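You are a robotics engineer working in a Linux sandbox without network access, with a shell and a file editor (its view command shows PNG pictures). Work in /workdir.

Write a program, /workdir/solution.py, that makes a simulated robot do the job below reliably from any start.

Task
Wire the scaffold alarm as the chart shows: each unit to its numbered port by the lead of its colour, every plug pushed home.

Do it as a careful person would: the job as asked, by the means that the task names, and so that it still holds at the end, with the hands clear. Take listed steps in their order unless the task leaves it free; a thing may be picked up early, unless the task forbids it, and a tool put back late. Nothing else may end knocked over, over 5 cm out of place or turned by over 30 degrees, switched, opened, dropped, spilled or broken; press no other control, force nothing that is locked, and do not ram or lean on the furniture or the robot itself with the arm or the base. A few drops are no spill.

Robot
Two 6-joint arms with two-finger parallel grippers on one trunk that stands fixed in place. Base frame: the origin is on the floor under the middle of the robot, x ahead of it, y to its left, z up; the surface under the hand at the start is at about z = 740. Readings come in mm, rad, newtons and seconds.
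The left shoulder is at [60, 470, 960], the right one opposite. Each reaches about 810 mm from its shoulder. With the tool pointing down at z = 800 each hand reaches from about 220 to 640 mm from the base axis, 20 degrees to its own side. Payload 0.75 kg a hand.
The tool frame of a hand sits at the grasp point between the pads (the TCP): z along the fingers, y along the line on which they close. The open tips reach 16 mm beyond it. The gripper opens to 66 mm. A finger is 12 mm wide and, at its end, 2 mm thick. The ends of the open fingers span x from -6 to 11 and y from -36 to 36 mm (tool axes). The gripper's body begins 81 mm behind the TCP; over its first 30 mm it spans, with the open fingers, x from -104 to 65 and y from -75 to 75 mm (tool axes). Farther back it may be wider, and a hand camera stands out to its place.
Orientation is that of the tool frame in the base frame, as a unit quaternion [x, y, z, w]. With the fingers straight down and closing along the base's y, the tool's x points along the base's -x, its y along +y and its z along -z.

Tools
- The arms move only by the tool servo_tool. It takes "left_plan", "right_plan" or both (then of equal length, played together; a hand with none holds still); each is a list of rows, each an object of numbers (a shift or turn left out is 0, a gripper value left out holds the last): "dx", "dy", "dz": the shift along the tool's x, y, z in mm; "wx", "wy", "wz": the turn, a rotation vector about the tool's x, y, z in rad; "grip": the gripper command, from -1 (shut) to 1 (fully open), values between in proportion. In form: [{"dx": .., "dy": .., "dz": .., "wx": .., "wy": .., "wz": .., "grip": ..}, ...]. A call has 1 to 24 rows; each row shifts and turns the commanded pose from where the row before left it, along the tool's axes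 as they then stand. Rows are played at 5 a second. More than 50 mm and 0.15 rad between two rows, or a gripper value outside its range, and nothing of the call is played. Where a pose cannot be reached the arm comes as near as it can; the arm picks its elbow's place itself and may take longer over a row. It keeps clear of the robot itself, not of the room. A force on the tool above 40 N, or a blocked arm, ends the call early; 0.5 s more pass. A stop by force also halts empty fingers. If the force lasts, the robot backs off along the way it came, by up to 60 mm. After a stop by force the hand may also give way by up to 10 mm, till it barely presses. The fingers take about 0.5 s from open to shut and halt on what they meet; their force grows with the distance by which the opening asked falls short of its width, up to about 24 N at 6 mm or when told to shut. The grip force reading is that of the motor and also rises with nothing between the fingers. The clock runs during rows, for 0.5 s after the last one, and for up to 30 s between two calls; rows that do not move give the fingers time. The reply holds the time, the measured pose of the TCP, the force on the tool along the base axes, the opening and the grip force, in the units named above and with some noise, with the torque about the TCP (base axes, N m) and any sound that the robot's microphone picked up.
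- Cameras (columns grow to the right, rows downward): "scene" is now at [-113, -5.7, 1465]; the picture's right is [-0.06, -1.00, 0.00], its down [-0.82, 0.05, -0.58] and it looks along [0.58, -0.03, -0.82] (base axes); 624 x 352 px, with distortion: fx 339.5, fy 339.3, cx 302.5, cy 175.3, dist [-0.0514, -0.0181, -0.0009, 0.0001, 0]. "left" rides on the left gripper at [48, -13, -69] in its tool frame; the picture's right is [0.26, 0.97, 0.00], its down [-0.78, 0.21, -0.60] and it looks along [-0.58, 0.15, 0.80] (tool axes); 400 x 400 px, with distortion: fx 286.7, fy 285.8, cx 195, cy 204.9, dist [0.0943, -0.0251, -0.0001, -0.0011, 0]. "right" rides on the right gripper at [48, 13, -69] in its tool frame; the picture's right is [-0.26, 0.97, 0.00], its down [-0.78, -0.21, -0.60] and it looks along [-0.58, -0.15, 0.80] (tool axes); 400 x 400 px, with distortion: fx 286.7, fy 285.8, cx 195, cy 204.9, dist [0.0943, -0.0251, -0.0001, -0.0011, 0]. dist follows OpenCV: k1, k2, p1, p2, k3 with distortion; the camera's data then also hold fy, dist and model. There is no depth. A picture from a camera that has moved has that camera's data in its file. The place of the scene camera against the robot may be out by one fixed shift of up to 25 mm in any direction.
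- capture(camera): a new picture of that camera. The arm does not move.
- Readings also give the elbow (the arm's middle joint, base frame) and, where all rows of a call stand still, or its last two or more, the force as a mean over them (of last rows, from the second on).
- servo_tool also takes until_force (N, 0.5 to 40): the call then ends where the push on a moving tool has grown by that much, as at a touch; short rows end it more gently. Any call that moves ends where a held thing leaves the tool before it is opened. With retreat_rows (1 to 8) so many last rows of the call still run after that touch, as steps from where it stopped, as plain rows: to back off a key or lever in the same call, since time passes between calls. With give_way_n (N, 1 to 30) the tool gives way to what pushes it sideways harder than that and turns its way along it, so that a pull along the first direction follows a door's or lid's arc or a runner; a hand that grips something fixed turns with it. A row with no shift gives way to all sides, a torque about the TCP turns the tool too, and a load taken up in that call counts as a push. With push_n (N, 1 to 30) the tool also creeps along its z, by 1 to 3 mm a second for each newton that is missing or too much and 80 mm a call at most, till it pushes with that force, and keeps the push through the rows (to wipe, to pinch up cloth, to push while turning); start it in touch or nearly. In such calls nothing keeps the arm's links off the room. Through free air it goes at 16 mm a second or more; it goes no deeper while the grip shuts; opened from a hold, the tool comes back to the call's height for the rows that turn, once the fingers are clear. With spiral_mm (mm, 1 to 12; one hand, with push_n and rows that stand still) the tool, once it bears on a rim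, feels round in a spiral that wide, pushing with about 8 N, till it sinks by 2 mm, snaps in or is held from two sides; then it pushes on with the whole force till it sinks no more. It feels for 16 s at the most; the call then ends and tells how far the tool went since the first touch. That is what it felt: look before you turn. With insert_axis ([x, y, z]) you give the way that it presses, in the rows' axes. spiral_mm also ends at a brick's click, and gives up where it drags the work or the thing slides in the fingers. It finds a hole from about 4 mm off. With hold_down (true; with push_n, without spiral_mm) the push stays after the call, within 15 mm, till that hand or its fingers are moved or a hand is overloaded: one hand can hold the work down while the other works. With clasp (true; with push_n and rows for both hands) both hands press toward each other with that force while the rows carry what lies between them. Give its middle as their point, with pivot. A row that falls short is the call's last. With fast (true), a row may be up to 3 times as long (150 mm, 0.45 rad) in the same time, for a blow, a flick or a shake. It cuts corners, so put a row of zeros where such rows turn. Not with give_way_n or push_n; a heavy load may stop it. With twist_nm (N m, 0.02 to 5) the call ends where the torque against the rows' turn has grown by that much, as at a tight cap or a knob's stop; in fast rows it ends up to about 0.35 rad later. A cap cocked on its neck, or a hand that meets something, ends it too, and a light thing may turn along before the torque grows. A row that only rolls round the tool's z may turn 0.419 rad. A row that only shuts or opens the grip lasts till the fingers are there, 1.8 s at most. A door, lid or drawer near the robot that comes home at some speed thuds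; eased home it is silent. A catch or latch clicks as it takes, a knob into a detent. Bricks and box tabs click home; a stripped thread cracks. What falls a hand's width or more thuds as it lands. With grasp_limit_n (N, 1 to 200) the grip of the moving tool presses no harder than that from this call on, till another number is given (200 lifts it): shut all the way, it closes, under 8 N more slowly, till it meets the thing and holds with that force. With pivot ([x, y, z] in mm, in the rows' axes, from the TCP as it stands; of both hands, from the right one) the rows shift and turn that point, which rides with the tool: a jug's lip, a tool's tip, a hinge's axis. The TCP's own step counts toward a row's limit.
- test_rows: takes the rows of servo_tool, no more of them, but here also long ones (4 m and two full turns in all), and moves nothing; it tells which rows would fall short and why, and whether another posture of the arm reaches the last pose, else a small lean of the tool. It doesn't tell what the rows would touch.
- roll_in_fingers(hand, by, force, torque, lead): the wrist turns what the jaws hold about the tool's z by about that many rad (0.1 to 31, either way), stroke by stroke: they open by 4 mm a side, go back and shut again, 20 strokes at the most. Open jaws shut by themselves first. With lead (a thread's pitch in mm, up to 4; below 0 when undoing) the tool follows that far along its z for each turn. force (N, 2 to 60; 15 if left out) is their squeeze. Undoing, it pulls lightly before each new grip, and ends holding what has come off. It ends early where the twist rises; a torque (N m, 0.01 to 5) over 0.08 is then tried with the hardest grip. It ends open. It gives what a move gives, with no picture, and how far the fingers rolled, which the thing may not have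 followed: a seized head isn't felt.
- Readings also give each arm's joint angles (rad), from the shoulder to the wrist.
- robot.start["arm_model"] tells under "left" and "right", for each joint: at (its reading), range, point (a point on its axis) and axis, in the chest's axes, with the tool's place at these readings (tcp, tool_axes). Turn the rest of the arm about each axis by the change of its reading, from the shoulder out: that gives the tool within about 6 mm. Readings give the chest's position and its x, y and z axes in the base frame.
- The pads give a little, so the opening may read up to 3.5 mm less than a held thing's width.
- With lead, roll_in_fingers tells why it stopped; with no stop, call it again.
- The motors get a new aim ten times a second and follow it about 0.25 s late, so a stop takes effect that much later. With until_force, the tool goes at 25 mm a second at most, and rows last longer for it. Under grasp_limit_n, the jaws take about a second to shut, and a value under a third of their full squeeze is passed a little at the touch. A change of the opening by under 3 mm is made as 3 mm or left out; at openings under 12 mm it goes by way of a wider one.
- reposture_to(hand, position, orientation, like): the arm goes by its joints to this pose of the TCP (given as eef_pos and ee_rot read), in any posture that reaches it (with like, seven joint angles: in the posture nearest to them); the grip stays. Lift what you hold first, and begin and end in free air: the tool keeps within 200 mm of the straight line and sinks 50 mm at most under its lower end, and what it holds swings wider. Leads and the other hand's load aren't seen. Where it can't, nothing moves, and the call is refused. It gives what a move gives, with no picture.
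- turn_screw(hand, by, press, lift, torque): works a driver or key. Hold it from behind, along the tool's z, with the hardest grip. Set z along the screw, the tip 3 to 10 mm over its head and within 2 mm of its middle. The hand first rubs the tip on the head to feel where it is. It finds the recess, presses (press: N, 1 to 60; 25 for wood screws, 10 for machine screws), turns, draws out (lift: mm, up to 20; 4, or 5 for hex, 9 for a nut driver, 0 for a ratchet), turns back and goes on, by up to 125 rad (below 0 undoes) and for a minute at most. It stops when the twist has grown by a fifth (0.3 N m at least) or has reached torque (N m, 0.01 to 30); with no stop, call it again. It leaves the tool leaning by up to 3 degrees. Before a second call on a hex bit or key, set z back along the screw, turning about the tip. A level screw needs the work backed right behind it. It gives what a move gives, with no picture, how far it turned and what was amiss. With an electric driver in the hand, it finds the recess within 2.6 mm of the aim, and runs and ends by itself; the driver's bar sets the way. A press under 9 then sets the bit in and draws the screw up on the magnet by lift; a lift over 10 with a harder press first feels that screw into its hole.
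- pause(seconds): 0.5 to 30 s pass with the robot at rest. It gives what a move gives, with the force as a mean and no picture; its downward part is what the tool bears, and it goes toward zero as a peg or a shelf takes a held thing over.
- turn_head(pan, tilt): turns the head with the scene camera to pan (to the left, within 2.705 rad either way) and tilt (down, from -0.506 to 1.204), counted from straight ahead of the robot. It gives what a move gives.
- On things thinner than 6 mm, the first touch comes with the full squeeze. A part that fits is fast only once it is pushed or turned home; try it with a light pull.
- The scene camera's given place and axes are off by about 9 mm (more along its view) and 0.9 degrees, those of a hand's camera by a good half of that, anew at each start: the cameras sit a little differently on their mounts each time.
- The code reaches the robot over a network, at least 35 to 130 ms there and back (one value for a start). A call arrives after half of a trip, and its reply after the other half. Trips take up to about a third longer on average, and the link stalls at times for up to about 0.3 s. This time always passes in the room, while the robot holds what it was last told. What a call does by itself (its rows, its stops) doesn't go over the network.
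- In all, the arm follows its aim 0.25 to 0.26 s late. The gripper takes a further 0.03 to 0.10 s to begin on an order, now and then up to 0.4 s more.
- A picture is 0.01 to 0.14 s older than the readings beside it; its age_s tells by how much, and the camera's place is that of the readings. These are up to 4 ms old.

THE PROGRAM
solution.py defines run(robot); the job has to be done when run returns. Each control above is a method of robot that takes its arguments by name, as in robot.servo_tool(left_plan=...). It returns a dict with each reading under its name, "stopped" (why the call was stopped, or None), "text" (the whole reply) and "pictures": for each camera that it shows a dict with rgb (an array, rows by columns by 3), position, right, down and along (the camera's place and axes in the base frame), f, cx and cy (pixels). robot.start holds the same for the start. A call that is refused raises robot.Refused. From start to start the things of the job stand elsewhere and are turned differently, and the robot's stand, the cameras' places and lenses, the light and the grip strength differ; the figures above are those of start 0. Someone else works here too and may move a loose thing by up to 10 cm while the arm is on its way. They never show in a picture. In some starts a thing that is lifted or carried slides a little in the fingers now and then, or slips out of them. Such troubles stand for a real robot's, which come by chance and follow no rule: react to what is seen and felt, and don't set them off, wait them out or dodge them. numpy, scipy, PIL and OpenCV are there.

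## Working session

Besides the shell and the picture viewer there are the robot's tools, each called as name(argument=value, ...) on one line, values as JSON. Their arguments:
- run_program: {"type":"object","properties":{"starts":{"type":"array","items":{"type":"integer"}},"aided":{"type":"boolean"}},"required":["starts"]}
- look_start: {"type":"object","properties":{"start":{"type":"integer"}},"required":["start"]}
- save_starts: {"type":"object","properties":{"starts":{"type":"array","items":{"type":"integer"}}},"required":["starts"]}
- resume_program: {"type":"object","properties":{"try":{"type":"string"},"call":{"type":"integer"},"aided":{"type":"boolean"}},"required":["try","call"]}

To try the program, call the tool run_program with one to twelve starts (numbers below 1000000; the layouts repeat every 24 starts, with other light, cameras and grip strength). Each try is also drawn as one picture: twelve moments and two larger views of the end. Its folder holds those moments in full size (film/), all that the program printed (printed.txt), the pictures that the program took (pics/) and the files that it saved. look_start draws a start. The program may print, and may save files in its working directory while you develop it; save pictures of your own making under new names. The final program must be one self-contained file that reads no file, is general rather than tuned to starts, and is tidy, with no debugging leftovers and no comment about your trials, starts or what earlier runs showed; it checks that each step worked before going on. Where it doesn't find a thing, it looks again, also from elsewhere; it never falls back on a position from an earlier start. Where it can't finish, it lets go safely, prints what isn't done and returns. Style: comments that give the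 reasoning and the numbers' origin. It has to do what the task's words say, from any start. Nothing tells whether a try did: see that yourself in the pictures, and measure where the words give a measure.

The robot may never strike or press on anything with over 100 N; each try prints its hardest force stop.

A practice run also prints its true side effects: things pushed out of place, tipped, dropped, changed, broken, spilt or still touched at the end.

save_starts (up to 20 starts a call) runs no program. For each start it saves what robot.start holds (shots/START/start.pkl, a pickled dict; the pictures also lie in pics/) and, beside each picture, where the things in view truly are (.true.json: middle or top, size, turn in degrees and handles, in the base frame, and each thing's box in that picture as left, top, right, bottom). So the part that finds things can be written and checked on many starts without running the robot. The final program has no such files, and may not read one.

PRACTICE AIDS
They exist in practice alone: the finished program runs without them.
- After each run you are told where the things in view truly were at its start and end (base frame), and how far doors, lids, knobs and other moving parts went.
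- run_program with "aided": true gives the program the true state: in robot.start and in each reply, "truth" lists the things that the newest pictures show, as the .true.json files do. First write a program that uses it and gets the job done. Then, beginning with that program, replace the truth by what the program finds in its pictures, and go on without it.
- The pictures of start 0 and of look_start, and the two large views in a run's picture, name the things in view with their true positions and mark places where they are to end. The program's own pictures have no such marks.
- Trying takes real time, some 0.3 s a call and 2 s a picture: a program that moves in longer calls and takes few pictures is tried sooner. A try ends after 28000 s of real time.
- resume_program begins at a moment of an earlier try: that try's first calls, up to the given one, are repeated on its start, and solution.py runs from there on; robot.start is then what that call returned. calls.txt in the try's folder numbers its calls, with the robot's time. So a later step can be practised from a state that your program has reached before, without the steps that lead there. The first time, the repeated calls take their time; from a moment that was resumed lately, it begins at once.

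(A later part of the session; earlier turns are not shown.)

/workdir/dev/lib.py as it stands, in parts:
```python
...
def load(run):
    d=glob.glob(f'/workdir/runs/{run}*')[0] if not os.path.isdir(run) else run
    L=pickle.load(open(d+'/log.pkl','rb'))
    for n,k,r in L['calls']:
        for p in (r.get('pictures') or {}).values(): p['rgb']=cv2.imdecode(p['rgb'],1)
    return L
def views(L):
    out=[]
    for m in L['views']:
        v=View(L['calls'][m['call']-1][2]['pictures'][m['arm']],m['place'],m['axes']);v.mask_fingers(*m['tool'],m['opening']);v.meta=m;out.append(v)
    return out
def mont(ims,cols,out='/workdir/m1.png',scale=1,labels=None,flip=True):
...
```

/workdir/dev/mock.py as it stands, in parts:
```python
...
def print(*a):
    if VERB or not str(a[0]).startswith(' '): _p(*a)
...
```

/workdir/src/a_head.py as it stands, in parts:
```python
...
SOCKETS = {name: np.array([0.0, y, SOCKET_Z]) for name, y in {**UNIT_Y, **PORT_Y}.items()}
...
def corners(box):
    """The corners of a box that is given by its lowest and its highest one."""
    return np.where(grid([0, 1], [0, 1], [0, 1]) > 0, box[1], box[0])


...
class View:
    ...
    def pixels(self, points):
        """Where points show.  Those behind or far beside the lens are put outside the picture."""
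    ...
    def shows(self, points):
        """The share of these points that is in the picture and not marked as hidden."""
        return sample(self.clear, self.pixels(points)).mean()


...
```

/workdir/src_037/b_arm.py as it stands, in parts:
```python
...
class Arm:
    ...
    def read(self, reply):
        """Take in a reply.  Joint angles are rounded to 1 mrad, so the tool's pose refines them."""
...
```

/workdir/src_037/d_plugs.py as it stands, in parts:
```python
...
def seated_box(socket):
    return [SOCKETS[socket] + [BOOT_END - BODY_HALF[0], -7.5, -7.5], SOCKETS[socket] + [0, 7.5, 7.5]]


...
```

run_program(starts=[1443,1444,1446,1447,1448,1451,1454,1456,1459,1460,1462,1463])

```text
start 1443: the program ran to its end; ended at 841 s after 519 calls; force stops 0; side effects: none; picture: runs/037_start1443/film.png
truly, at the start (base frame, mm): red lead middle [403.0, 246.0, 743.0]; red plug middle [403.0, 427.0, 746.0], turned -45.0 degrees; red plug middle [402.0, 64.0, 746.0], turned -42.0 degrees; white lead middle [287.0, 301.0, 743.0]; white plug middle [281.0, 483.0, 746.0], turned -43.0 degrees; white plug middle [293.0, 120.0, 746.0], turned -46.0 degrees; orange lead middle [452.0, 331.0, 743.0]; orange plug middle [480.0, 510.0, 746.0], turned -54.0 degrees; orange plug middle [423.0, 151.0, 746.0], turned -90.0 degrees; blue lead middle [393.0, 250.0, 745.0]; blue plug middle [350.0, 428.0, 746.0], turned 29.0 degrees; blue plug middle [449.0, 78.0, 746.0], turned -56.0 degrees; green lead middle [326.0, -171.0, 743.0]; green plug middle [326.0, 11.0, 746.0], turned -44.0 degrees; green plug middle [327.0, -352.0, 746.0], turned -48.0 degrees; purple lead middle [443.0, -187.0, 743.0]
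truly, at the end (base frame, mm): red lead middle [417.0, 296.0, 758.0]; red plug middle [487.0, 435.0, 776.0], turned 90.0 degrees; red plug middle [487.0, 176.0, 776.0], turned -92.0 degrees; white lead middle [416.0, 233.0, 768.0]; white plug middle [487.0, 370.0, 776.0], turned 92.0 degrees; white plug middle [487.0, 104.0, 776.0], turned 93.0 degrees; orange lead middle [401.0, 234.0, 757.0]; orange plug middle [487.0, 305.0, 776.0], turned 92.0 degrees; orange plug middle [487.0, 140.0, 776.0], turned -124.0 degrees; blue lead middle [403.0, 128.0, 761.0]; blue plug middle [487.0, 240.0, 776.0], turned 90.0 degrees; blue plug middle [486.0, 32.0, 776.0], turned 90.0 degrees; green lead middle [400.0, -40.0, 770.0]; green plug middle [487.0, 68.0, 776.0], turned -143.0 degrees; green plug middle [487.0, -140.0, 776.0], turned 88.0 degrees; purple lead middle [407.0, -141.0, 763.0]
[519] All sixteen plugs are home.
[519] cpu 101 pics 69

start 1444: the program ran to its end; ended at 881 s after 557 calls; force stops 0; side effects: none; picture: runs/037_start1444/film.png
truly, at the start (base frame, mm): red lead middle [396.0, 209.0, 743.0]; red plug middle [398.0, 390.0, 746.0], turned -45.0 degrees; red plug middle [394.0, 27.0, 746.0], turned -43.0 degrees; white lead middle [290.0, 186.0, 743.0]; white plug middle [272.0, 368.0, 746.0], turned -39.0 degrees; white plug middle [308.0, 6.0, 746.0], turned -42.0 degrees; orange lead middle [462.0, 148.0, 743.0]; orange plug middle [455.0, 329.0, 746.0], turned -43.0 degrees; orange plug middle [469.0, -34.0, 746.0], turned -43.0 degrees; blue lead middle [340.0, 187.0, 743.0]; blue plug middle [330.0, 368.0, 746.0], turned -41.0 degrees; blue plug middle [350.0, 6.0, 746.0], turned -43.0 degrees; green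 lead middle [340.0, -277.0, 743.0]; green plug middle [336.0, -95.0, 746.0], turned -43.0 degrees; green plug middle [344.0, -459.0, 746.0], turned -47.0 degrees; purple lead middle [438.0, -203.0, 743.0]
truly, at the end (base frame, mm): red lead middle [416.0, 197.0, 759.0]; red plug middle [487.0, 335.0, 776.0], turned 92.0 degrees; red plug middle [487.0, 76.0, 776.0], turned 82.0 degrees; white lead middle [415.0, 133.0, 770.0]; white plug middle [486.0, 270.0, 777.0], turned 122.0 degrees; white plug middle [486.0, 4.0, 776.0], turned 82.0 degrees; orange lead middle [403.0, 123.0, 761.0]; orange plug middle [486.0, 205.0, 776.0], turned 91.0 degrees; orange plug middle [486.0, 40.0, 775.0], turned 112.0 degrees; blue lead middle [403.0, 31.0, 759.0]; blue plug middle [487.0, 140.0, 776.0], turned -82.0 degrees; blue plug middle [487.0, -68.0, 776.0], turned 90.0 degrees; green lead middle [401.0, -140.0, 767.0]; green plug middle [486.0, -32.0, 776.0], turned 104.0 degrees; green plug middle [486.0, -240.0, 776.0], turned 83.0 degrees; purple lead middle [396.0, -223.0, 758.0]
[62] Trying again: the orange plug sits badly in the fingers
[557] All sixteen plugs are home.
[557] cpu 113 pics 74

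start 1446: the program ran to its end; ended at 848 s after 540 calls; force stops 2, the hardest at 40 N; side effects: none; picture: runs/037_start1446/film.png
truly, at the start (base frame, mm): red lead middle [394.0, 257.0, 743.0]; red plug middle [434.0, 435.0, 746.0], turned -42.0 degrees; red plug middle [393.0, 74.0, 746.0], turned 25.0 degrees; white lead middle [286.0, 141.0, 743.0]; white plug middle [301.0, 322.0, 746.0], turned -49.0 degrees; white plug middle [272.0, -40.0, 746.0], turned -52.0 degrees; orange lead middle [434.0, 154.0, 743.0]; orange plug middle [420.0, 335.0, 746.0], turned -48.0 degrees; orange plug middle [448.0, -28.0, 746.0], turned -41.0 degrees; blue lead middle [436.0, 173.0, 744.0]; blue plug middle [460.0, 353.0, 746.0], turned -17.0 degrees; blue plug middle [401.0, -5.0, 746.0], turned -73.0 degrees; green lead middle [353.0, -273.0, 743.0]; green plug middle [354.0, -91.0, 746.0], turned -45.0 degrees; green plug middle [352.0, -454.0, 746.0], turned -48.0 degrees; purple lead middle [466.0, -309.0, 743.0]
truly, at the end (base frame, mm): red lead middle [414.0, 206.0, 757.0]; red plug middle [487.0, 335.0, 776.0], turned 95.0 degrees; red plug middle [487.0, 76.0, 776.0], turned 139.0 degrees; white lead middle [412.0, 134.0, 774.0]; white plug middle [487.0, 270.0, 776.0], turned 89.0 degrees; white plug middle [487.0, 4.0, 776.0], turned 83.0 degrees; orange lead middle [420.0, 112.0, 782.0]; orange plug middle [487.0, 205.0, 776.0], turned 97.0 degrees; orange plug middle [486.0, 40.0, 776.0], turned 100.0 degrees; blue lead middle [402.0, 41.0, 764.0]; blue plug middle [486.0, 140.0, 776.0], turned -79.0 degrees; blue plug middle [487.0, -68.0, 776.0], turned -89.0 degrees; green lead middle [402.0, -141.0, 765.0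]; green plug middle [486.0, -32.0, 776.0], turned 102.0 degrees; green plug middle [486.0, -240.0, 776.0], turned 85.0 degrees; purple lead middle [405.0, -240.0, 759.0]
[540] All sixteen plugs are home.
[540] cpu 108 pics 70

start 1447: the program ran to its end; ended at 914 s after 562 calls; force stops 0; side effects: none; picture: runs/037_start1447/film.png
truly, at the start (base frame, mm): red lead middle [419.0, 248.0, 743.0]; red plug middle [476.0, 421.0, 746.0], turned -24.0 degrees; red plug middle [385.0, 69.0, 746.0], turned -5.0 degrees; white lead middle [283.0, 279.0, 743.0]; white plug middle [279.0, 460.0, 746.0], turned -48.0 degrees; white plug middle [291.0, 97.0, 746.0], turned -52.0 degrees; orange lead middle [471.0, 154.0, 743.0]; orange plug middle [469.0, 336.0, 746.0], turned -51.0 degrees; orange plug middle [472.0, -28.0, 746.0], turned -45.0 degrees; blue lead middle [327.0, 219.0, 743.0]; blue plug middle [311.0, 400.0, 746.0], turned -41.0 degrees; blue plug middle [339.0, 38.0, 746.0], turned -48.0 degrees; green lead middle [352.0, -288.0, 743.0]; green plug middle [352.0, -106.0, 746.0], turned -45.0 degrees; green plug middle [351.0, -469.0, 746.0], turned -48.0 degrees; purple lead middle [427.0, -242.0, 743.0]
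truly, at the end (base frame, mm): red lead middle [415.0, 250.0, 758.0]; red plug middle [486.0, 385.0, 776.0], turned -90.0 degrees; red plug middle [487.0, 126.0, 776.0], turned 147.0 degrees; white lead middle [416.0, 183.0, 769.0]; white plug middle [486.0, 320.0, 777.0], turned 124.0 degrees; white plug middle [486.0, 54.0, 776.0], turned 76.0 degrees; orange lead middle [407.0, 166.0, 760.0]; orange plug middle [486.0, 255.0, 777.0], turned 124.0 degrees; orange plug middle [487.0, 90.0, 776.0], turned 169.0 degrees; blue lead middle [403.0, 81.0, 759.0]; blue plug middle [486.0, 190.0, 776.0], turned 106.0 degrees; blue plug middle [487.0, -18.0, 776.0], turned 91.0 degrees; green lead middle [402.0, -90.0, 761.0]; green plug middle [486.0, 18.0, 776.0], turned 91.0 degrees; green plug middle [487.0, -190.0, 776.0], turned 90.0 degrees; purple lead middle [396.0, -174.0, 759.0]
[562] All sixteen plugs are home.
[562] cpu 119 pics 72

start 1448: the program ran to its end; ended at 1116 s after 671 calls; force stops 3, the hardest at 48 N; side effects: none; picture: runs/037_start1448/film.png
truly, at the start (base frame, mm): red lead middle [437.0, 234.0, 743.0]; red plug middle [447.0, 415.0, 746.0], turned -48.0 degrees; red plug middle [426.0, 52.0, 746.0], turned -46.0 degrees; white lead middle [336.0, 204.0, 743.0]; white plug middle [321.0, 386.0, 746.0], turned -40.0 degrees; white plug middle [351.0, 23.0, 746.0], turned -43.0 degrees; orange lead middle [511.0, 292.0, 743.0]; orange plug middle [524.0, 473.0, 746.0], turned -49.0 degrees; orange plug middle [497.0, 110.0, 746.0], turned -50.0 degrees; blue lead middle [385.0, 224.0, 743.0]; blue plug middle [374.0, 406.0, 746.0], turned -41.0 degrees; blue plug middle [395.0, 43.0, 746.0], turned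 -43.0 degrees; green lead middle [414.0, -306.0, 743.0]; green plug middle [406.0, -124.0, 746.0], turned -42.0 degrees; green plug middle [422.0, -488.0, 746.0], turned -45.0 degrees; purple lead middle [525.0, -171.0, 743.0]
truly, at the end (base frame, mm): red lead middle [467.0, 251.0, 757.0]; red plug middle [537.0, 385.0, 776.0], turned 93.0 degrees; red plug middle [537.0, 126.0, 776.0], turned -18.0 degrees; white lead middle [462.0, 184.0, 772.0]; white plug middle [537.0, 320.0, 776.0], turned 90.0 degrees; white plug middle [537.0, 54.0, 777.0], turned 73.0 degrees; orange lead middle [467.0, 158.0, 777.0]; orange plug middle [537.0, 255.0, 776.0], turned 86.0 degrees; orange plug middle [537.0, 90.0, 776.0], turned 101.0 degrees; blue lead middle [452.0, 81.0, 765.0]; blue plug middle [537.0, 190.0, 776.0], turned 89.0 degrees; blue plug middle [537.0, -18.0, 776.0], turned 90.0 degrees; green lead middle [454.0, -84.0, 776.0]; green plug middle [537.0, 18.0, 776.0], turned 89.0 degrees; green plug middle [537.0, -190.0, 775.0], turned 108.0 degrees; purple lead middle [470.0, -127.0, 766.0]
[312] Trying again: stopped in row 5 (right hand): the force on the tool passed its limit at 40 N (the readings are from after the
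[335] Trying again: stopped in row 1 (right hand): the force on the tool passed its limit at 48 N (the readings are from after the
[388] Trying again: something holds the hand off port 4
[395] The hand is not clear yet: the right hand did not get where it was sent
[671] All sixteen plugs are home.
[671] cpu 124 pics 95

start 1451: the program ran to its end; ended at 1073 s after 655 calls; force stops 1, the hardest at 40 N; side effects: none; picture: runs/037_start1451/film.png
truly, at the start (base frame, mm): red lead middle [442.0, 181.0, 743.0]; red plug middle [446.0, 362.0, 746.0], turned -46.0 degrees; red plug middle [438.0, -1.0, 746.0], turned -43.0 degrees; white lead middle [342.0, 215.0, 743.0]; white plug middle [345.0, 397.0, 746.0], turned -45.0 degrees; white plug middle [340.0, 34.0, 746.0], turned -49.0 degrees; orange lead middle [506.0, 196.0, 743.0]; orange plug middle [488.0, 377.0, 746.0], turned -39.0 degrees; orange plug middle [523.0, 15.0, 746.0], turned -40.0 degrees; blue lead middle [405.0, 142.0, 743.0]; blue plug middle [408.0, 324.0, 746.0], turned -45.0 degrees; blue plug middle [403.0, -39.0, 746.0], turned -47.0 degrees; green lead middle [385.0, -342.0, 743.0]; green plug middle [400.0, -161.0, 746.0], turned -41.0 degrees; green plug middle [384.0, -522.0, 746.0], turned -59.0 degrees; purple lead middle [500.0, -259.0, 743.0]
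truly, at the end (base frame, mm): red lead middle [466.0, 201.0, 759.0]; red plug middle [536.0, 335.0, 776.0], turned 94.0 degrees; red plug middle [536.0, 76.0, 776.0], turned 77.0 degrees; white lead middle [463.0, 133.0, 774.0]; white plug middle [536.0, 270.0, 777.0], turned 107.0 degrees; white plug middle [537.0, 5.0, 776.0], turned 89.0 degrees; orange lead middle [470.0, 114.0, 779.0]; orange plug middle [537.0, 205.0, 776.0], turned 80.0 degrees; orange plug middle [536.0, 40.0, 776.0], turned 95.0 degrees; blue lead middle [451.0, 32.0, 764.0]; blue plug middle [536.0, 140.0, 776.0], turned -107.0 degrees; blue plug middle [536.0, -68.0, 776.0], turned -93.0 degrees; green lead middle [451.0, -141.0, 766.0]; green plug middle [536.0, -32.0, 776.0], turned 100.0 degrees; green plug middle [536.0, -240.0, 777.0], turned 69.0 degrees; purple lead middle [458.0, -240.0, 762.0]
[504] Trying again: the white plug didn't go into SIREN
[655] All sixteen plugs are home.
[655] cpu 123 pics 89

start 1454: the program ran to its end; ended at 973 s after 578 calls; force stops 0; side effects: none; picture: runs/037_start1454/film.png
truly, at the start (base frame, mm): red lead middle [379.0, 215.0, 743.0]; red plug middle [384.0, 396.0, 746.0], turned -46.0 degrees; red plug middle [374.0, 33.0, 746.0], turned -44.0 degrees; white lead middle [309.0, 269.0, 743.0]; white plug middle [305.0, 451.0, 746.0], turned -44.0 degrees; white plug middle [312.0, 87.0, 746.0], turned -47.0 degrees; orange lead middle [468.0, 224.0, 743.0]; orange plug middle [475.0, 405.0, 746.0], turned -47.0 degrees; orange plug middle [462.0, 42.0, 746.0], turned -47.0 degrees; blue lead middle [342.0, 235.0, 743.0]; blue plug middle [342.0, 417.0, 746.0], turned -45.0 degrees; blue plug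 middle [342.0, 53.0, 746.0], turned -47.0 degrees; green lead middle [309.0, -162.0, 743.0]; green plug middle [268.0, 16.0, 746.0], turned 32.0 degrees; green plug middle [326.0, -342.0, 746.0], turned -9.0 degrees; purple lead middle [457.0, -249.0, 743.0]
truly, at the end (base frame, mm): red lead middle [417.0, 250.0, 756.0]; red plug middle [487.0, 385.0, 776.0], turned 90.0 degrees; red plug middle [487.0, 126.0, 776.0], turned 76.0 degrees; white lead middle [416.0, 183.0, 767.0]; white plug middle [487.0, 320.0, 776.0], turned 91.0 degrees; white plug middle [487.0, 54.0, 776.0], turned -59.0 degrees; orange lead middle [405.0, 170.0, 760.0]; orange plug middle [487.0, 255.0, 776.0], turned 89.0 degrees; orange plug middle [487.0, 90.0, 776.0], turned -156.0 degrees; blue lead middle [403.0, 82.0, 758.0]; blue plug middle [487.0, 190.0, 776.0], turned 89.0 degrees; blue plug middle [487.0, -18.0, 776.0], turned 91.0 degrees; green lead middle [398.0, -94.0, 768.0]; green plug middle [486.0, 17.0, 777.0], turned 104.0 degrees; green plug middle [486.0, -190.0, 776.0], turned 81.0 degrees; purple lead middle [407.0, -189.0, 764.0]
[578] All sixteen plugs are home.
[578] cpu 110 pics 83

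start 1456: the program ran to its end; ended at 939 s after 566 calls; force stops 2, the hardest at 40 N; side effects: none; picture: runs/037_start1456/film.png
truly, at the start (base frame, mm): red lead middle [438.0, 267.0, 743.0]; red plug middle [447.0, 448.0, 746.0], turned -47.0 degrees; red plug middle [429.0, 85.0, 746.0], turned -45.0 degrees; white lead middle [372.0, 316.0, 743.0]; white plug middle [405.0, 495.0, 746.0], turned -26.0 degrees; white plug middle [358.0, 134.0, 746.0], turned -1.0 degrees; orange lead middle [488.0, 233.0, 743.0]; orange plug middle [510.0, 413.0, 746.0], turned -52.0 degrees; orange plug middle [466.0, 53.0, 746.0], turned -52.0 degrees; blue lead middle [382.0, 195.0, 743.0]; blue plug middle [397.0, 377.0, 746.0], turned -6.0 degrees; blue plug middle [358.0, 16.0, 746.0], turned -18.0 degrees; green lead middle [505.0, -320.0, 743.0]; green plug middle [520.0, -138.0, 746.0], turned -49.0 degrees; green plug middle [490.0, -500.0, 746.0], turned -52.0 degrees; purple lead middle [482.0, -251.0, 745.0]
truly, at the end (base frame, mm): red lead middle [466.0, 248.0, 757.0]; red plug middle [537.0, 385.0, 776.0], turned 90.0 degrees; red plug middle [537.0, 127.0, 776.0], turned 130.0 degrees; white lead middle [465.0, 185.0, 766.0]; white plug middle [537.0, 320.0, 776.0], turned 91.0 degrees; white plug middle [537.0, 55.0, 776.0], turned 88.0 degrees; orange lead middle [452.0, 179.0, 758.0]; orange plug middle [537.0, 255.0, 776.0], turned 89.0 degrees; orange plug middle [537.0, 90.0, 776.0], turned 96.0 degrees; blue lead middle [452.0, 82.0, 764.0]; blue plug middle [537.0, 190.0, 776.0], turned 98.0 degrees; blue plug middle [537.0, -18.0, 776.0], turned 89.0 degrees; green lead middle [470.0, -99.0, 768.0];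 green plug middle [536.0, 18.0, 776.0], turned 88.0 degrees; green plug middle [536.0, -190.0, 776.0], turned 96.0 degrees; purple lead middle [470.0, -182.0, 766.0]
[66] Trying again: the green plug sits badly in the fingers
[566] All sixteen plugs are home.
[566] cpu 110 pics 77

start 1459: the program ran to its end; ended at 1102 s after 663 calls; force stops 2, the hardest at 40 N; side effects: none; picture: runs/037_start1459/film.png
truly, at the start (base frame, mm): red lead middle [441.0, 281.0, 743.0]; red plug middle [431.0, 462.0, 746.0], turned -41.0 degrees; red plug middle [452.0, 99.0, 746.0], turned -39.0 degrees; white lead middle [340.0, 256.0, 743.0]; white plug middle [336.0, 438.0, 746.0], turned -43.0 degrees; white plug middle [345.0, 75.0, 746.0], turned -46.0 degrees; orange lead middle [505.0, 347.0, 744.0]; orange plug middle [501.0, 527.0, 746.0], turned -58.0 degrees; orange plug middle [502.0, 166.0, 747.0], turned -90.0 degrees; blue lead middle [497.0, 269.0, 744.0]; blue plug middle [501.0, 449.0, 747.0], turned -80.0 degrees; blue plug middle [491.0, 89.0, 746.0], turned -47.0 degrees; green lead middle [426.0, -256.0, 756.0]; green plug middle [403.0, -75.0, 746.0], turned 8.0 degrees; green plug middle [443.0, -438.0, 748.0], turned -171.0 degrees; purple lead middle [526.0, -227.0, 743.0]
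truly, at the end (base frame, mm): red lead middle [466.0, 301.0, 759.0]; red plug middle [536.0, 435.0, 776.0], turned 93.0 degrees; red plug middle [537.0, 176.0, 776.0], turned 15.0 degrees; white lead middle [465.0, 233.0, 773.0]; white plug middle [536.0, 370.0, 776.0], turned 95.0 degrees; white plug middle [537.0, 104.0, 777.0], turned 71.0 degrees; orange lead middle [450.0, 217.0, 763.0]; orange plug middle [537.0, 305.0, 776.0], turned -90.0 degrees; orange plug middle [536.0, 140.0, 776.0], turned 123.0 degrees; blue lead middle [452.0, 133.0, 759.0]; blue plug middle [537.0, 240.0, 776.0], turned 90.0 degrees; blue plug middle [537.0, 32.0, 776.0], turned 92.0 degrees; green lead middle [504.0, -16.0, 777.0]; green plug middle [536.0, 68.0, 776.0], turned -90.0 degrees; green plug middle [536.0, -141.0, 776.0], turned -88.0 degrees; purple lead middle [476.0, -138.0, 771.0]
[611] The plug in port 4 is not home.
[663] All sixteen plugs are home.
[663] cpu 126 pics 98

start 1460: the program ran to its end; ended at 925 s after 554 calls; force stops 1, the hardest at 40 N; side effects: none; picture: runs/037_start1460/film.png
truly, at the start (base frame, mm): red lead middle [440.0, 305.0, 744.0]; red plug middle [452.0, 486.0, 746.0], turned -163.0 degrees; red plug middle [425.0, 123.0, 746.0], turned 9.0 degrees; white lead middle [344.0, 281.0, 743.0]; white plug middle [359.0, 462.0, 746.0], turned -49.0 degrees; white plug middle [330.0, 100.0, 746.0], turned -52.0 degrees; orange lead middle [498.0, 325.0, 743.0]; orange plug middle [490.0, 507.0, 746.0], turned -43.0 degrees; orange plug middle [506.0, 144.0, 746.0], turned -43.0 degrees; blue lead middle [445.0, 259.0, 744.0]; blue plug middle [412.0, 438.0, 746.0], turned 7.0 degrees; blue plug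 middle [477.0, 81.0, 746.0], turned -148.0 degrees; green lead middle [401.0, -235.0, 744.0]; green plug middle [400.0, -53.0, 747.0], turned -83.0 degrees; green plug middle [399.0, -417.0, 746.0], turned -53.0 degrees; purple lead middle [406.0, -135.0, 744.0]
truly, at the end (base frame, mm): red lead middle [465.0, 298.0, 758.0]; red plug middle [537.0, 435.0, 776.0], turned 91.0 degrees; red plug middle [536.0, 176.0, 776.0], turned -92.0 degrees; white lead middle [465.0, 233.0, 768.0]; white plug middle [536.0, 369.0, 776.0], turned 95.0 degrees; white plug middle [537.0, 104.0, 776.0], turned 72.0 degrees; orange lead middle [452.0, 230.0, 758.0]; orange plug middle [537.0, 305.0, 776.0], turned 89.0 degrees; orange plug middle [537.0, 140.0, 776.0], turned 155.0 degrees; blue lead middle [452.0, 132.0, 759.0]; blue plug middle [537.0, 240.0, 776.0], turned 90.0 degrees; blue plug middle [536.0, 32.0, 776.0], turned 94.0 degrees; green lead middle [453.0, -42.0, 760.0]; green plug middle [536.0, 68.0, 776.0], turned -80.0 degrees; green plug middle [537.0, -140.0, 776.0], turned -26.0 degrees; purple lead middle [446.0, -124.0, 758.0]
[554] All sixteen plugs are home.
[554] cpu 114 pics 73

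start 1462: the program ran to its end; ended at 897 s after 555 calls; force stops 0; side effects: none; picture: runs/037_start1462/film.png
truly, at the start (base frame, mm): red lead middle [373.0, 377.0, 743.0]; red plug middle [415.0, 553.0, 746.0], turned -51.0 degrees; red plug middle [331.0, 199.0, 746.0], turned -56.0 degrees; white lead middle [245.0, 351.0, 743.0]; white plug middle [261.0, 532.0, 746.0], turned -50.0 degrees; white plug middle [230.0, 170.0, 746.0], turned -53.0 degrees; orange lead middle [406.0, 309.0, 743.0]; orange plug middle [423.0, 490.0, 746.0], turned -43.0 degrees; orange plug middle [389.0, 128.0, 746.0], turned -51.0 degrees; blue lead middle [296.0, 393.0, 743.0]; blue plug middle [320.0, 574.0, 746.0], turned -51.0 degrees; blue plug middle [273.0, 213.0, 746.0], turned -54.0 degrees; green lead middle [302.0, -162.0, 743.0]; green plug middle [307.0, 19.0, 746.0], turned -44.0 degrees; green plug middle [303.0, -342.0, 746.0], turned -51.0 degrees; purple lead middle [377.0, -126.0, 743.0]
truly, at the end (base frame, mm): red lead middle [367.0, 348.0, 758.0]; red plug middle [437.0, 485.0, 776.0], turned -89.0 degrees; red plug middle [437.0, 226.0, 776.0], turned -93.0 degrees; white lead middle [366.0, 284.0, 765.0]; white plug middle [437.0, 420.0, 776.0], turned 90.0 degrees; white plug middle [436.0, 154.0, 775.0], turned -113.0 degrees; orange lead middle [353.0, 276.0, 757.0]; orange plug middle [436.0, 355.0, 776.0], turned 89.0 degrees; orange plug middle [437.0, 190.0, 776.0], turned -94.0 degrees; blue lead middle [353.0, 182.0, 760.0]; blue plug middle [436.0, 290.0, 776.0], turned 93.0 degrees; blue plug middle [437.0, 82.0, 776.0], turned 95.0 degrees; green lead middle [353.0, 9.0, 759.0]; green plug middle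 [437.0, 118.0, 776.0], turned 25.0 degrees; green plug middle [437.0, -90.0, 776.0], turned 120.0 degrees; purple lead middle [347.0, -75.0, 757.0]
[555] All sixteen plugs are home.
[555] cpu 113 pics 72

start 1463: the program ran to its end; ended at 1014 s after 638 calls; force stops 0; side effects: none; picture: runs/037_start1463/film.png
truly, at the start (base frame, mm): red lead middle [344.0, 322.0, 743.0]; red plug middle [338.0, 502.0, 747.0], turned -89.0 degrees; red plug middle [349.0, 140.0, 746.0], turned -40.0 degrees; white lead middle [242.0, 327.0, 743.0]; white plug middle [239.0, 509.0, 746.0], turned -42.0 degrees; white plug middle [244.0, 145.0, 746.0], turned -48.0 degrees; orange lead middle [407.0, 329.0, 743.0]; orange plug middle [423.0, 510.0, 746.0], turned -50.0 degrees; orange plug middle [391.0, 148.0, 746.0], turned -50.0 degrees; blue lead middle [313.0, 395.0, 743.0]; blue plug middle [360.0, 571.0, 746.0], turned -9.0 degrees; blue plug middle [266.0, 219.0, 746.0], turned -55.0 degrees; green lead middle [361.0, -203.0, 744.0]; green plug middle [294.0, -35.0, 746.0], turned 20.0 degrees; green plug middle [402.0, -378.0, 746.0], turned -149.0 degrees; purple lead middle [405.0, -111.0, 743.0]
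truly, at the end (base frame, mm): red lead middle [366.0, 347.0, 758.0]; red plug middle [437.0, 485.0, 776.0], turned -90.0 degrees; red plug middle [436.0, 227.0, 776.0], turned -84.0 degrees; white lead middle [366.0, 283.0, 768.0]; white plug middle [436.0, 420.0, 777.0], turned 98.0 degrees; white plug middle [436.0, 154.0, 777.0], turned -73.0 degrees; orange lead middle [351.0, 282.0, 757.0]; orange plug middle [436.0, 355.0, 776.0], turned 88.0 degrees; orange plug middle [436.0, 190.0, 776.0], turned -92.0 degrees; blue lead middle [352.0, 183.0, 763.0]; blue plug middle [436.0, 290.0, 777.0], turned 98.0 degrees; blue plug middle [437.0, 82.0, 776.0], turned 118.0 degrees; green lead middle [352.0, 10.0, 763.0]; green plug middle [437.0, 118.0, 776.0], turned 90.0 degrees; green plug middle [437.0, -90.0, 776.0], turned -94.0 degrees; purple lead middle [358.0, -93.0, 763.0]
[309] Trying again: the fingers didn't close on the green plug
[323] Trying again: the fingers didn't get down beside the green lead
[638] All sixteen plugs are home.
[638] cpu 113 pics 86
```

```bash
cd /workdir; ls runs/037_start1443 runs/037_start1443/film; ls dev | tr '\n' ' '
```

```text
runs/037_start1443:
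calls.txt
dbg.txt
film
film.png
log.pkl
pics
printed.txt
solution.py

runs/037_start1443/film:
00_0s.png
01_34s.png
02_62s.png
03_101s.png
04_150s.png
05_209s.png
06_267s.png
07_376s.png
08_518s.png
09_683s.png
10_758s.png
11_841s.png
```

View /workdir/runs/037_start1448/film.png

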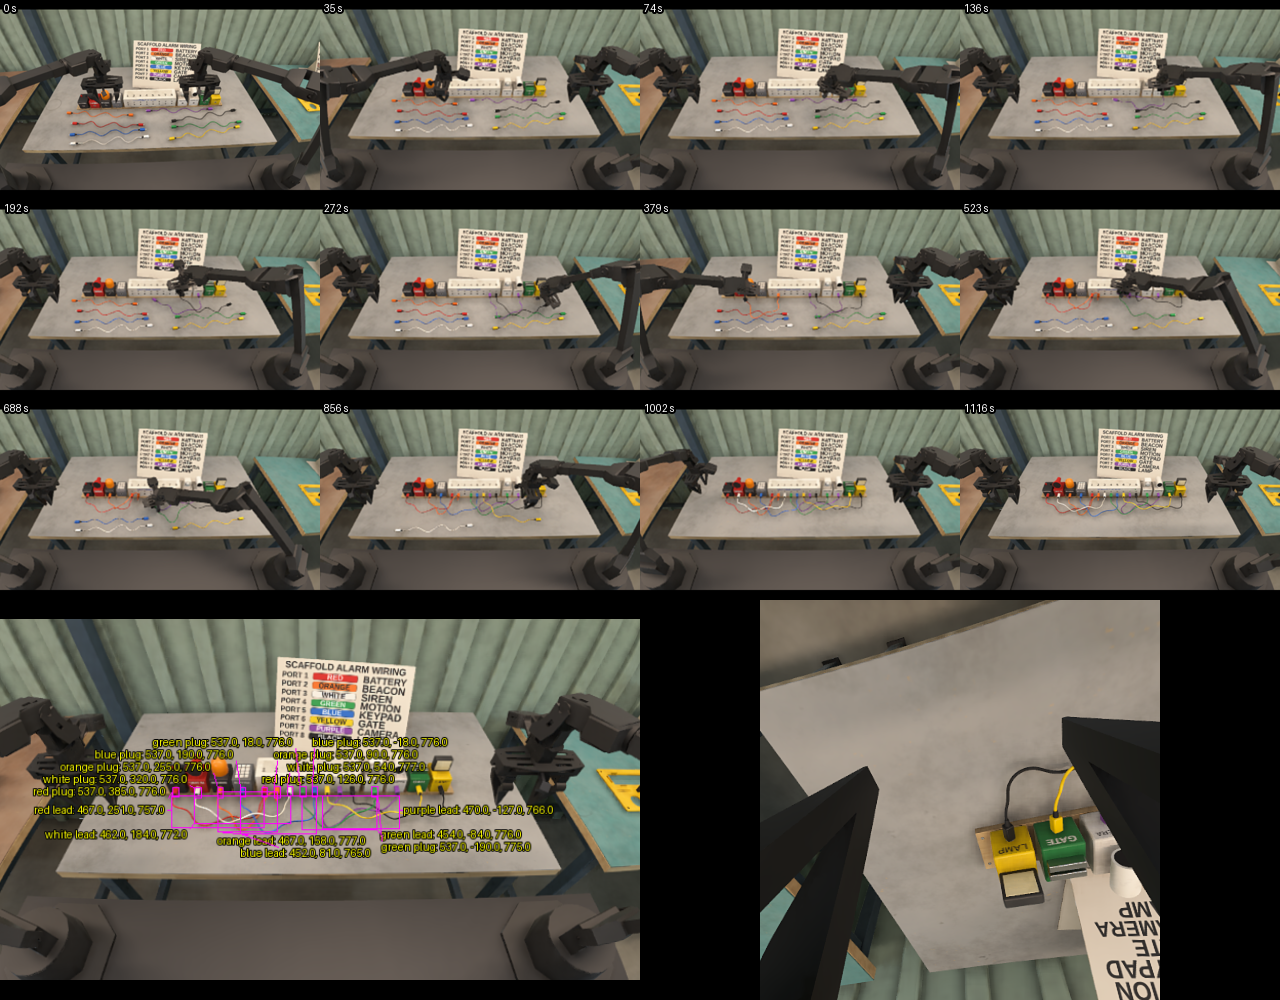

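```bash
cd /workdir && cat > dev/t81.py <<'E'
# last sight of the six sockets that the truth doesn't list: t81.py RUNPREFIX
exec(open('dev/lib.py').read())
S=['port 6','port 7','port 8','CAMERA','GATE','LAMP'];ims=[];lab=[]
for d in sorted(glob.glob(f'runs/{sys.argv[1]}*')):
    L=load(d);V=views(L);h=''.join(str(r.get('heard') or '') for n,k,r in L['calls'])
    row=[]
    for s in S:
        c=[v for v in V if v.shows(corners(seated_box(s)))>0.8 and np.linalg.norm(v.place-SOCKETS[s])<330][-3:]
        v=min(c,key=lambda v:abs(v.place[0]+40)/3+np.linalg.norm(v.place-SOCKETS[s]))
        q=v.pixels(SOCKETS[s]-10*X);k=28*v.focal[0]/np.linalg.norm(v.place-SOCKETS[s])
        M=np.array([[64/k,0,64-q[0]*64/k],[0,64/k,64-q[1]*64/k]])
        ims.append(cv2.warpAffine(np.float32(255*(np.clip(v.rgb,0,255)/255.)**0.75),M,(128,128),flags=cv2.INTER_CUBIC));lab.append(f"{d[-4:]} {s}");row.append(v.meta['call'])
    print(d,'snaps',h.count('snap'),'pops',h.count('pop'),'views',row,'of',len(L['calls']))
mont(ims,12,labels=lab)
E
python dev/t81.py 037
```

```text
runs/037_start1443 snaps 16 pops 0 views [511, 516, 516, 518, 191, 518] of 519
runs/037_start1444 snaps 16 pops 0 views [52, 52, 552, 556, 70, 556] of 557
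runs/037_start1446 snaps 16 pops 0 views [533, 533, 535, 537, 537, 79] of 540
runs/037_start1447 snaps 16 pops 0 views [557, 191, 557, 559, 559, 561] of 562
runs/037_start1448 snaps 16 pops 0 views [665, 665, 665, 663, 626, 626] of 671
runs/037_start1451 snaps 16 pops 0 views [649, 646, 646, 616, 644, 644] of 655
runs/037_start1454 snaps 16 pops 0 views [575, 575, 575, 575, 527, 577] of 578
runs/037_start1456 snaps 16 pops 0 views [202, 200, 560, 558, 229, 231] of 566
runs/037_start1459 snaps 17 pops 1 views [613, 660, 660, 611, 662, 662] of 663
runs/037_start1460 snaps 16 pops 0 views [53, 78, 551, 551, 33, 553] of 554
runs/037_start1462 snaps 16 pops 0 views [116, 549, 552, 552, 33, 252] of 555
runs/037_start1463 snaps 16 pops 0 views [633, 633, 630, 630, 607, 628] of 638
```

View /workdir/m1.png

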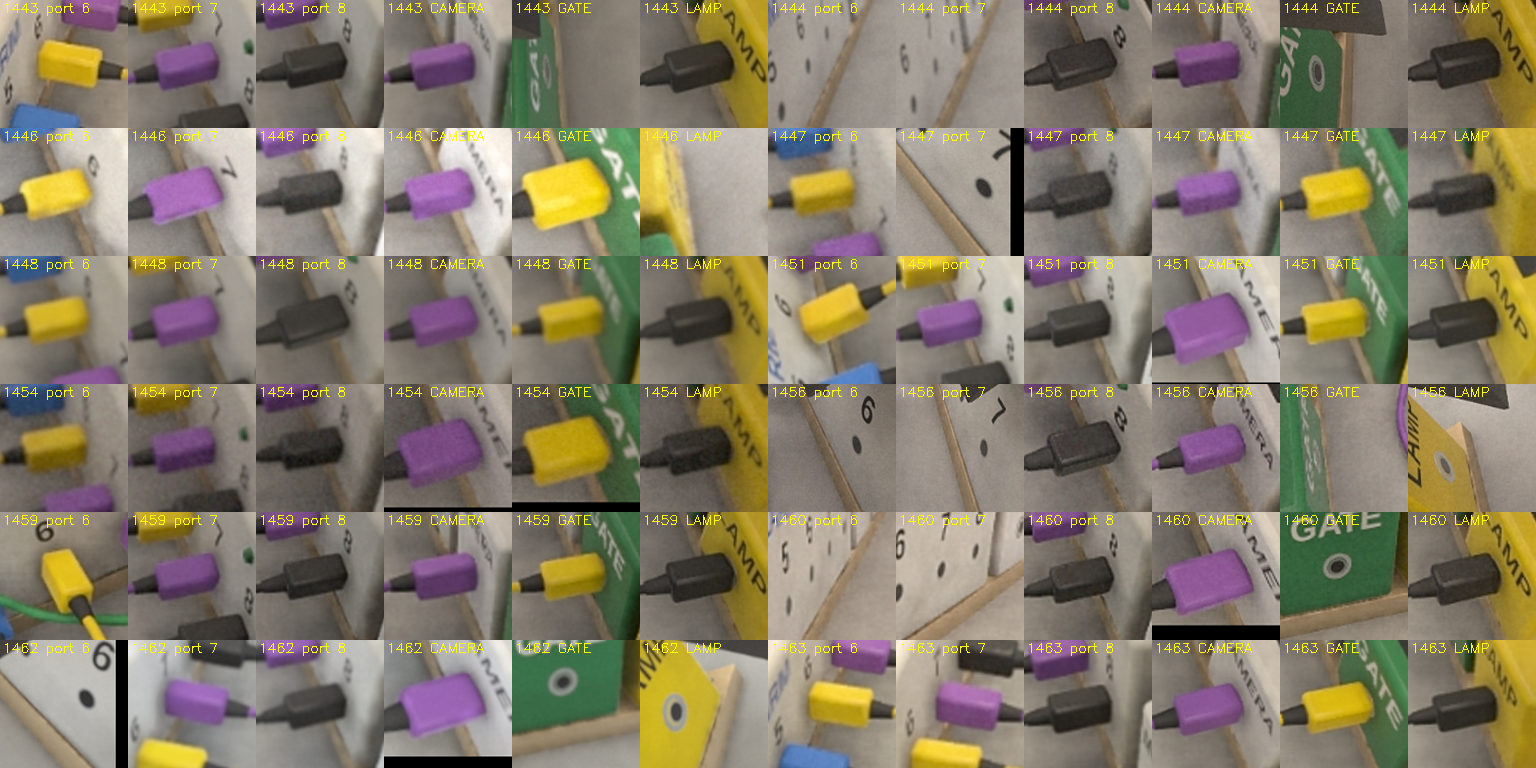

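```bash
cd /workdir && python - <<'E'
s=open('dev/t81.py').read()
s=s.replace("    row=[]\n","    row=[];snaps=[i+1 for i,(n,k,r) in enumerate(L['calls']) if 'snap' in str(r.get('heard') or '')];V=[v for v in V if v.meta['call']>snaps[-1]]\n")
s=s.replace(">0.8 and np.linalg.norm(v.place-SOCKETS[s])<330][-3:]",">0.69 and np.linalg.norm(v.place-SOCKETS[s])<351]")
open('dev/t81.py','w').write(s)
E
python dev/t81.py 037; for d in runs/037*; do echo $d $(grep -c inspect $d/dbg.txt) $(grep -h -e calibrated $d/dbg.txt | cut -d' ' -f3-5 | tr '\n' ' ') boot: $(grep -c "  boot" $d/dbg.txt); done
```

```text
runs/037_start1443 snaps 16 pops 0 views [511, 516, 516, 516, 518, 518] of 519
runs/037_start1444 snaps 16 pops 0 views [552, 552, 552, 554, 556, 556] of 557
runs/037_start1446 snaps 16 pops 0 views [533, 533, 535, 535, 537, 539] of 540
runs/037_start1447 snaps 16 pops 0 views [557, 557, 557, 559, 559, 561] of 562
runs/037_start1448 snaps 16 pops 0 views [665, 665, 665, 618, 663, 624] of 671
runs/037_start1451 snaps 16 pops 0 views [649, 616, 616, 616, 644, 608] of 655
runs/037_start1454 snaps 16 pops 0 views [529, 529, 529, 575, 527, 577] of 578
runs/037_start1456 snaps 16 pops 0 views [560, 560, 560, 558, 558, 556] of 566
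runs/037_start1459 snaps 17 pops 1 views [660, 660, 660, 660, 662, 662] of 663
runs/037_start1460 snaps 16 pops 0 views [548, 551, 551, 551, 553, 553] of 554
runs/037_start1462 snaps 16 pops 0 views [549, 549, 552, 552, 554, 554] of 555
runs/037_start1463 snaps 16 pops 0 views [602, 602, 630, 630, 630, 607] of 638
runs/037_start1443 42 left 20 0.19 right 19 0.33 boot: 0
runs/037_start1444 34 right 19 0.33 left 19 0.38 boot: 0
runs/037_start1446 32 right 19 0.24 left 19 0.36 boot: 0
runs/037_start1447 39 right 21 0.36 left 19 0.38 boot: 0
runs/037_start1448 83 left 19 0.31 right 20 0.3 boot: 2
runs/037_start1451 75 right 18 0.38 left 21 0.38 boot: 1
runs/037_start1454 100 left 20 0.23 right 19 0.56 boot: 1
runs/037_start1456 27 right 20 0.37 left 20 0.33 boot: 0
runs/037_start1459 139 left 20 0.11 right 21 0.31 boot: 1
runs/037_start1460 28 left 20 1.9 right 20 1.89 boot: 0
runs/037_start1462 32 left 19 0.44 right 19 0.48 boot: 0
runs/037_start1463 69 left 21 0.19 right 20 0.3 boot: 1
```

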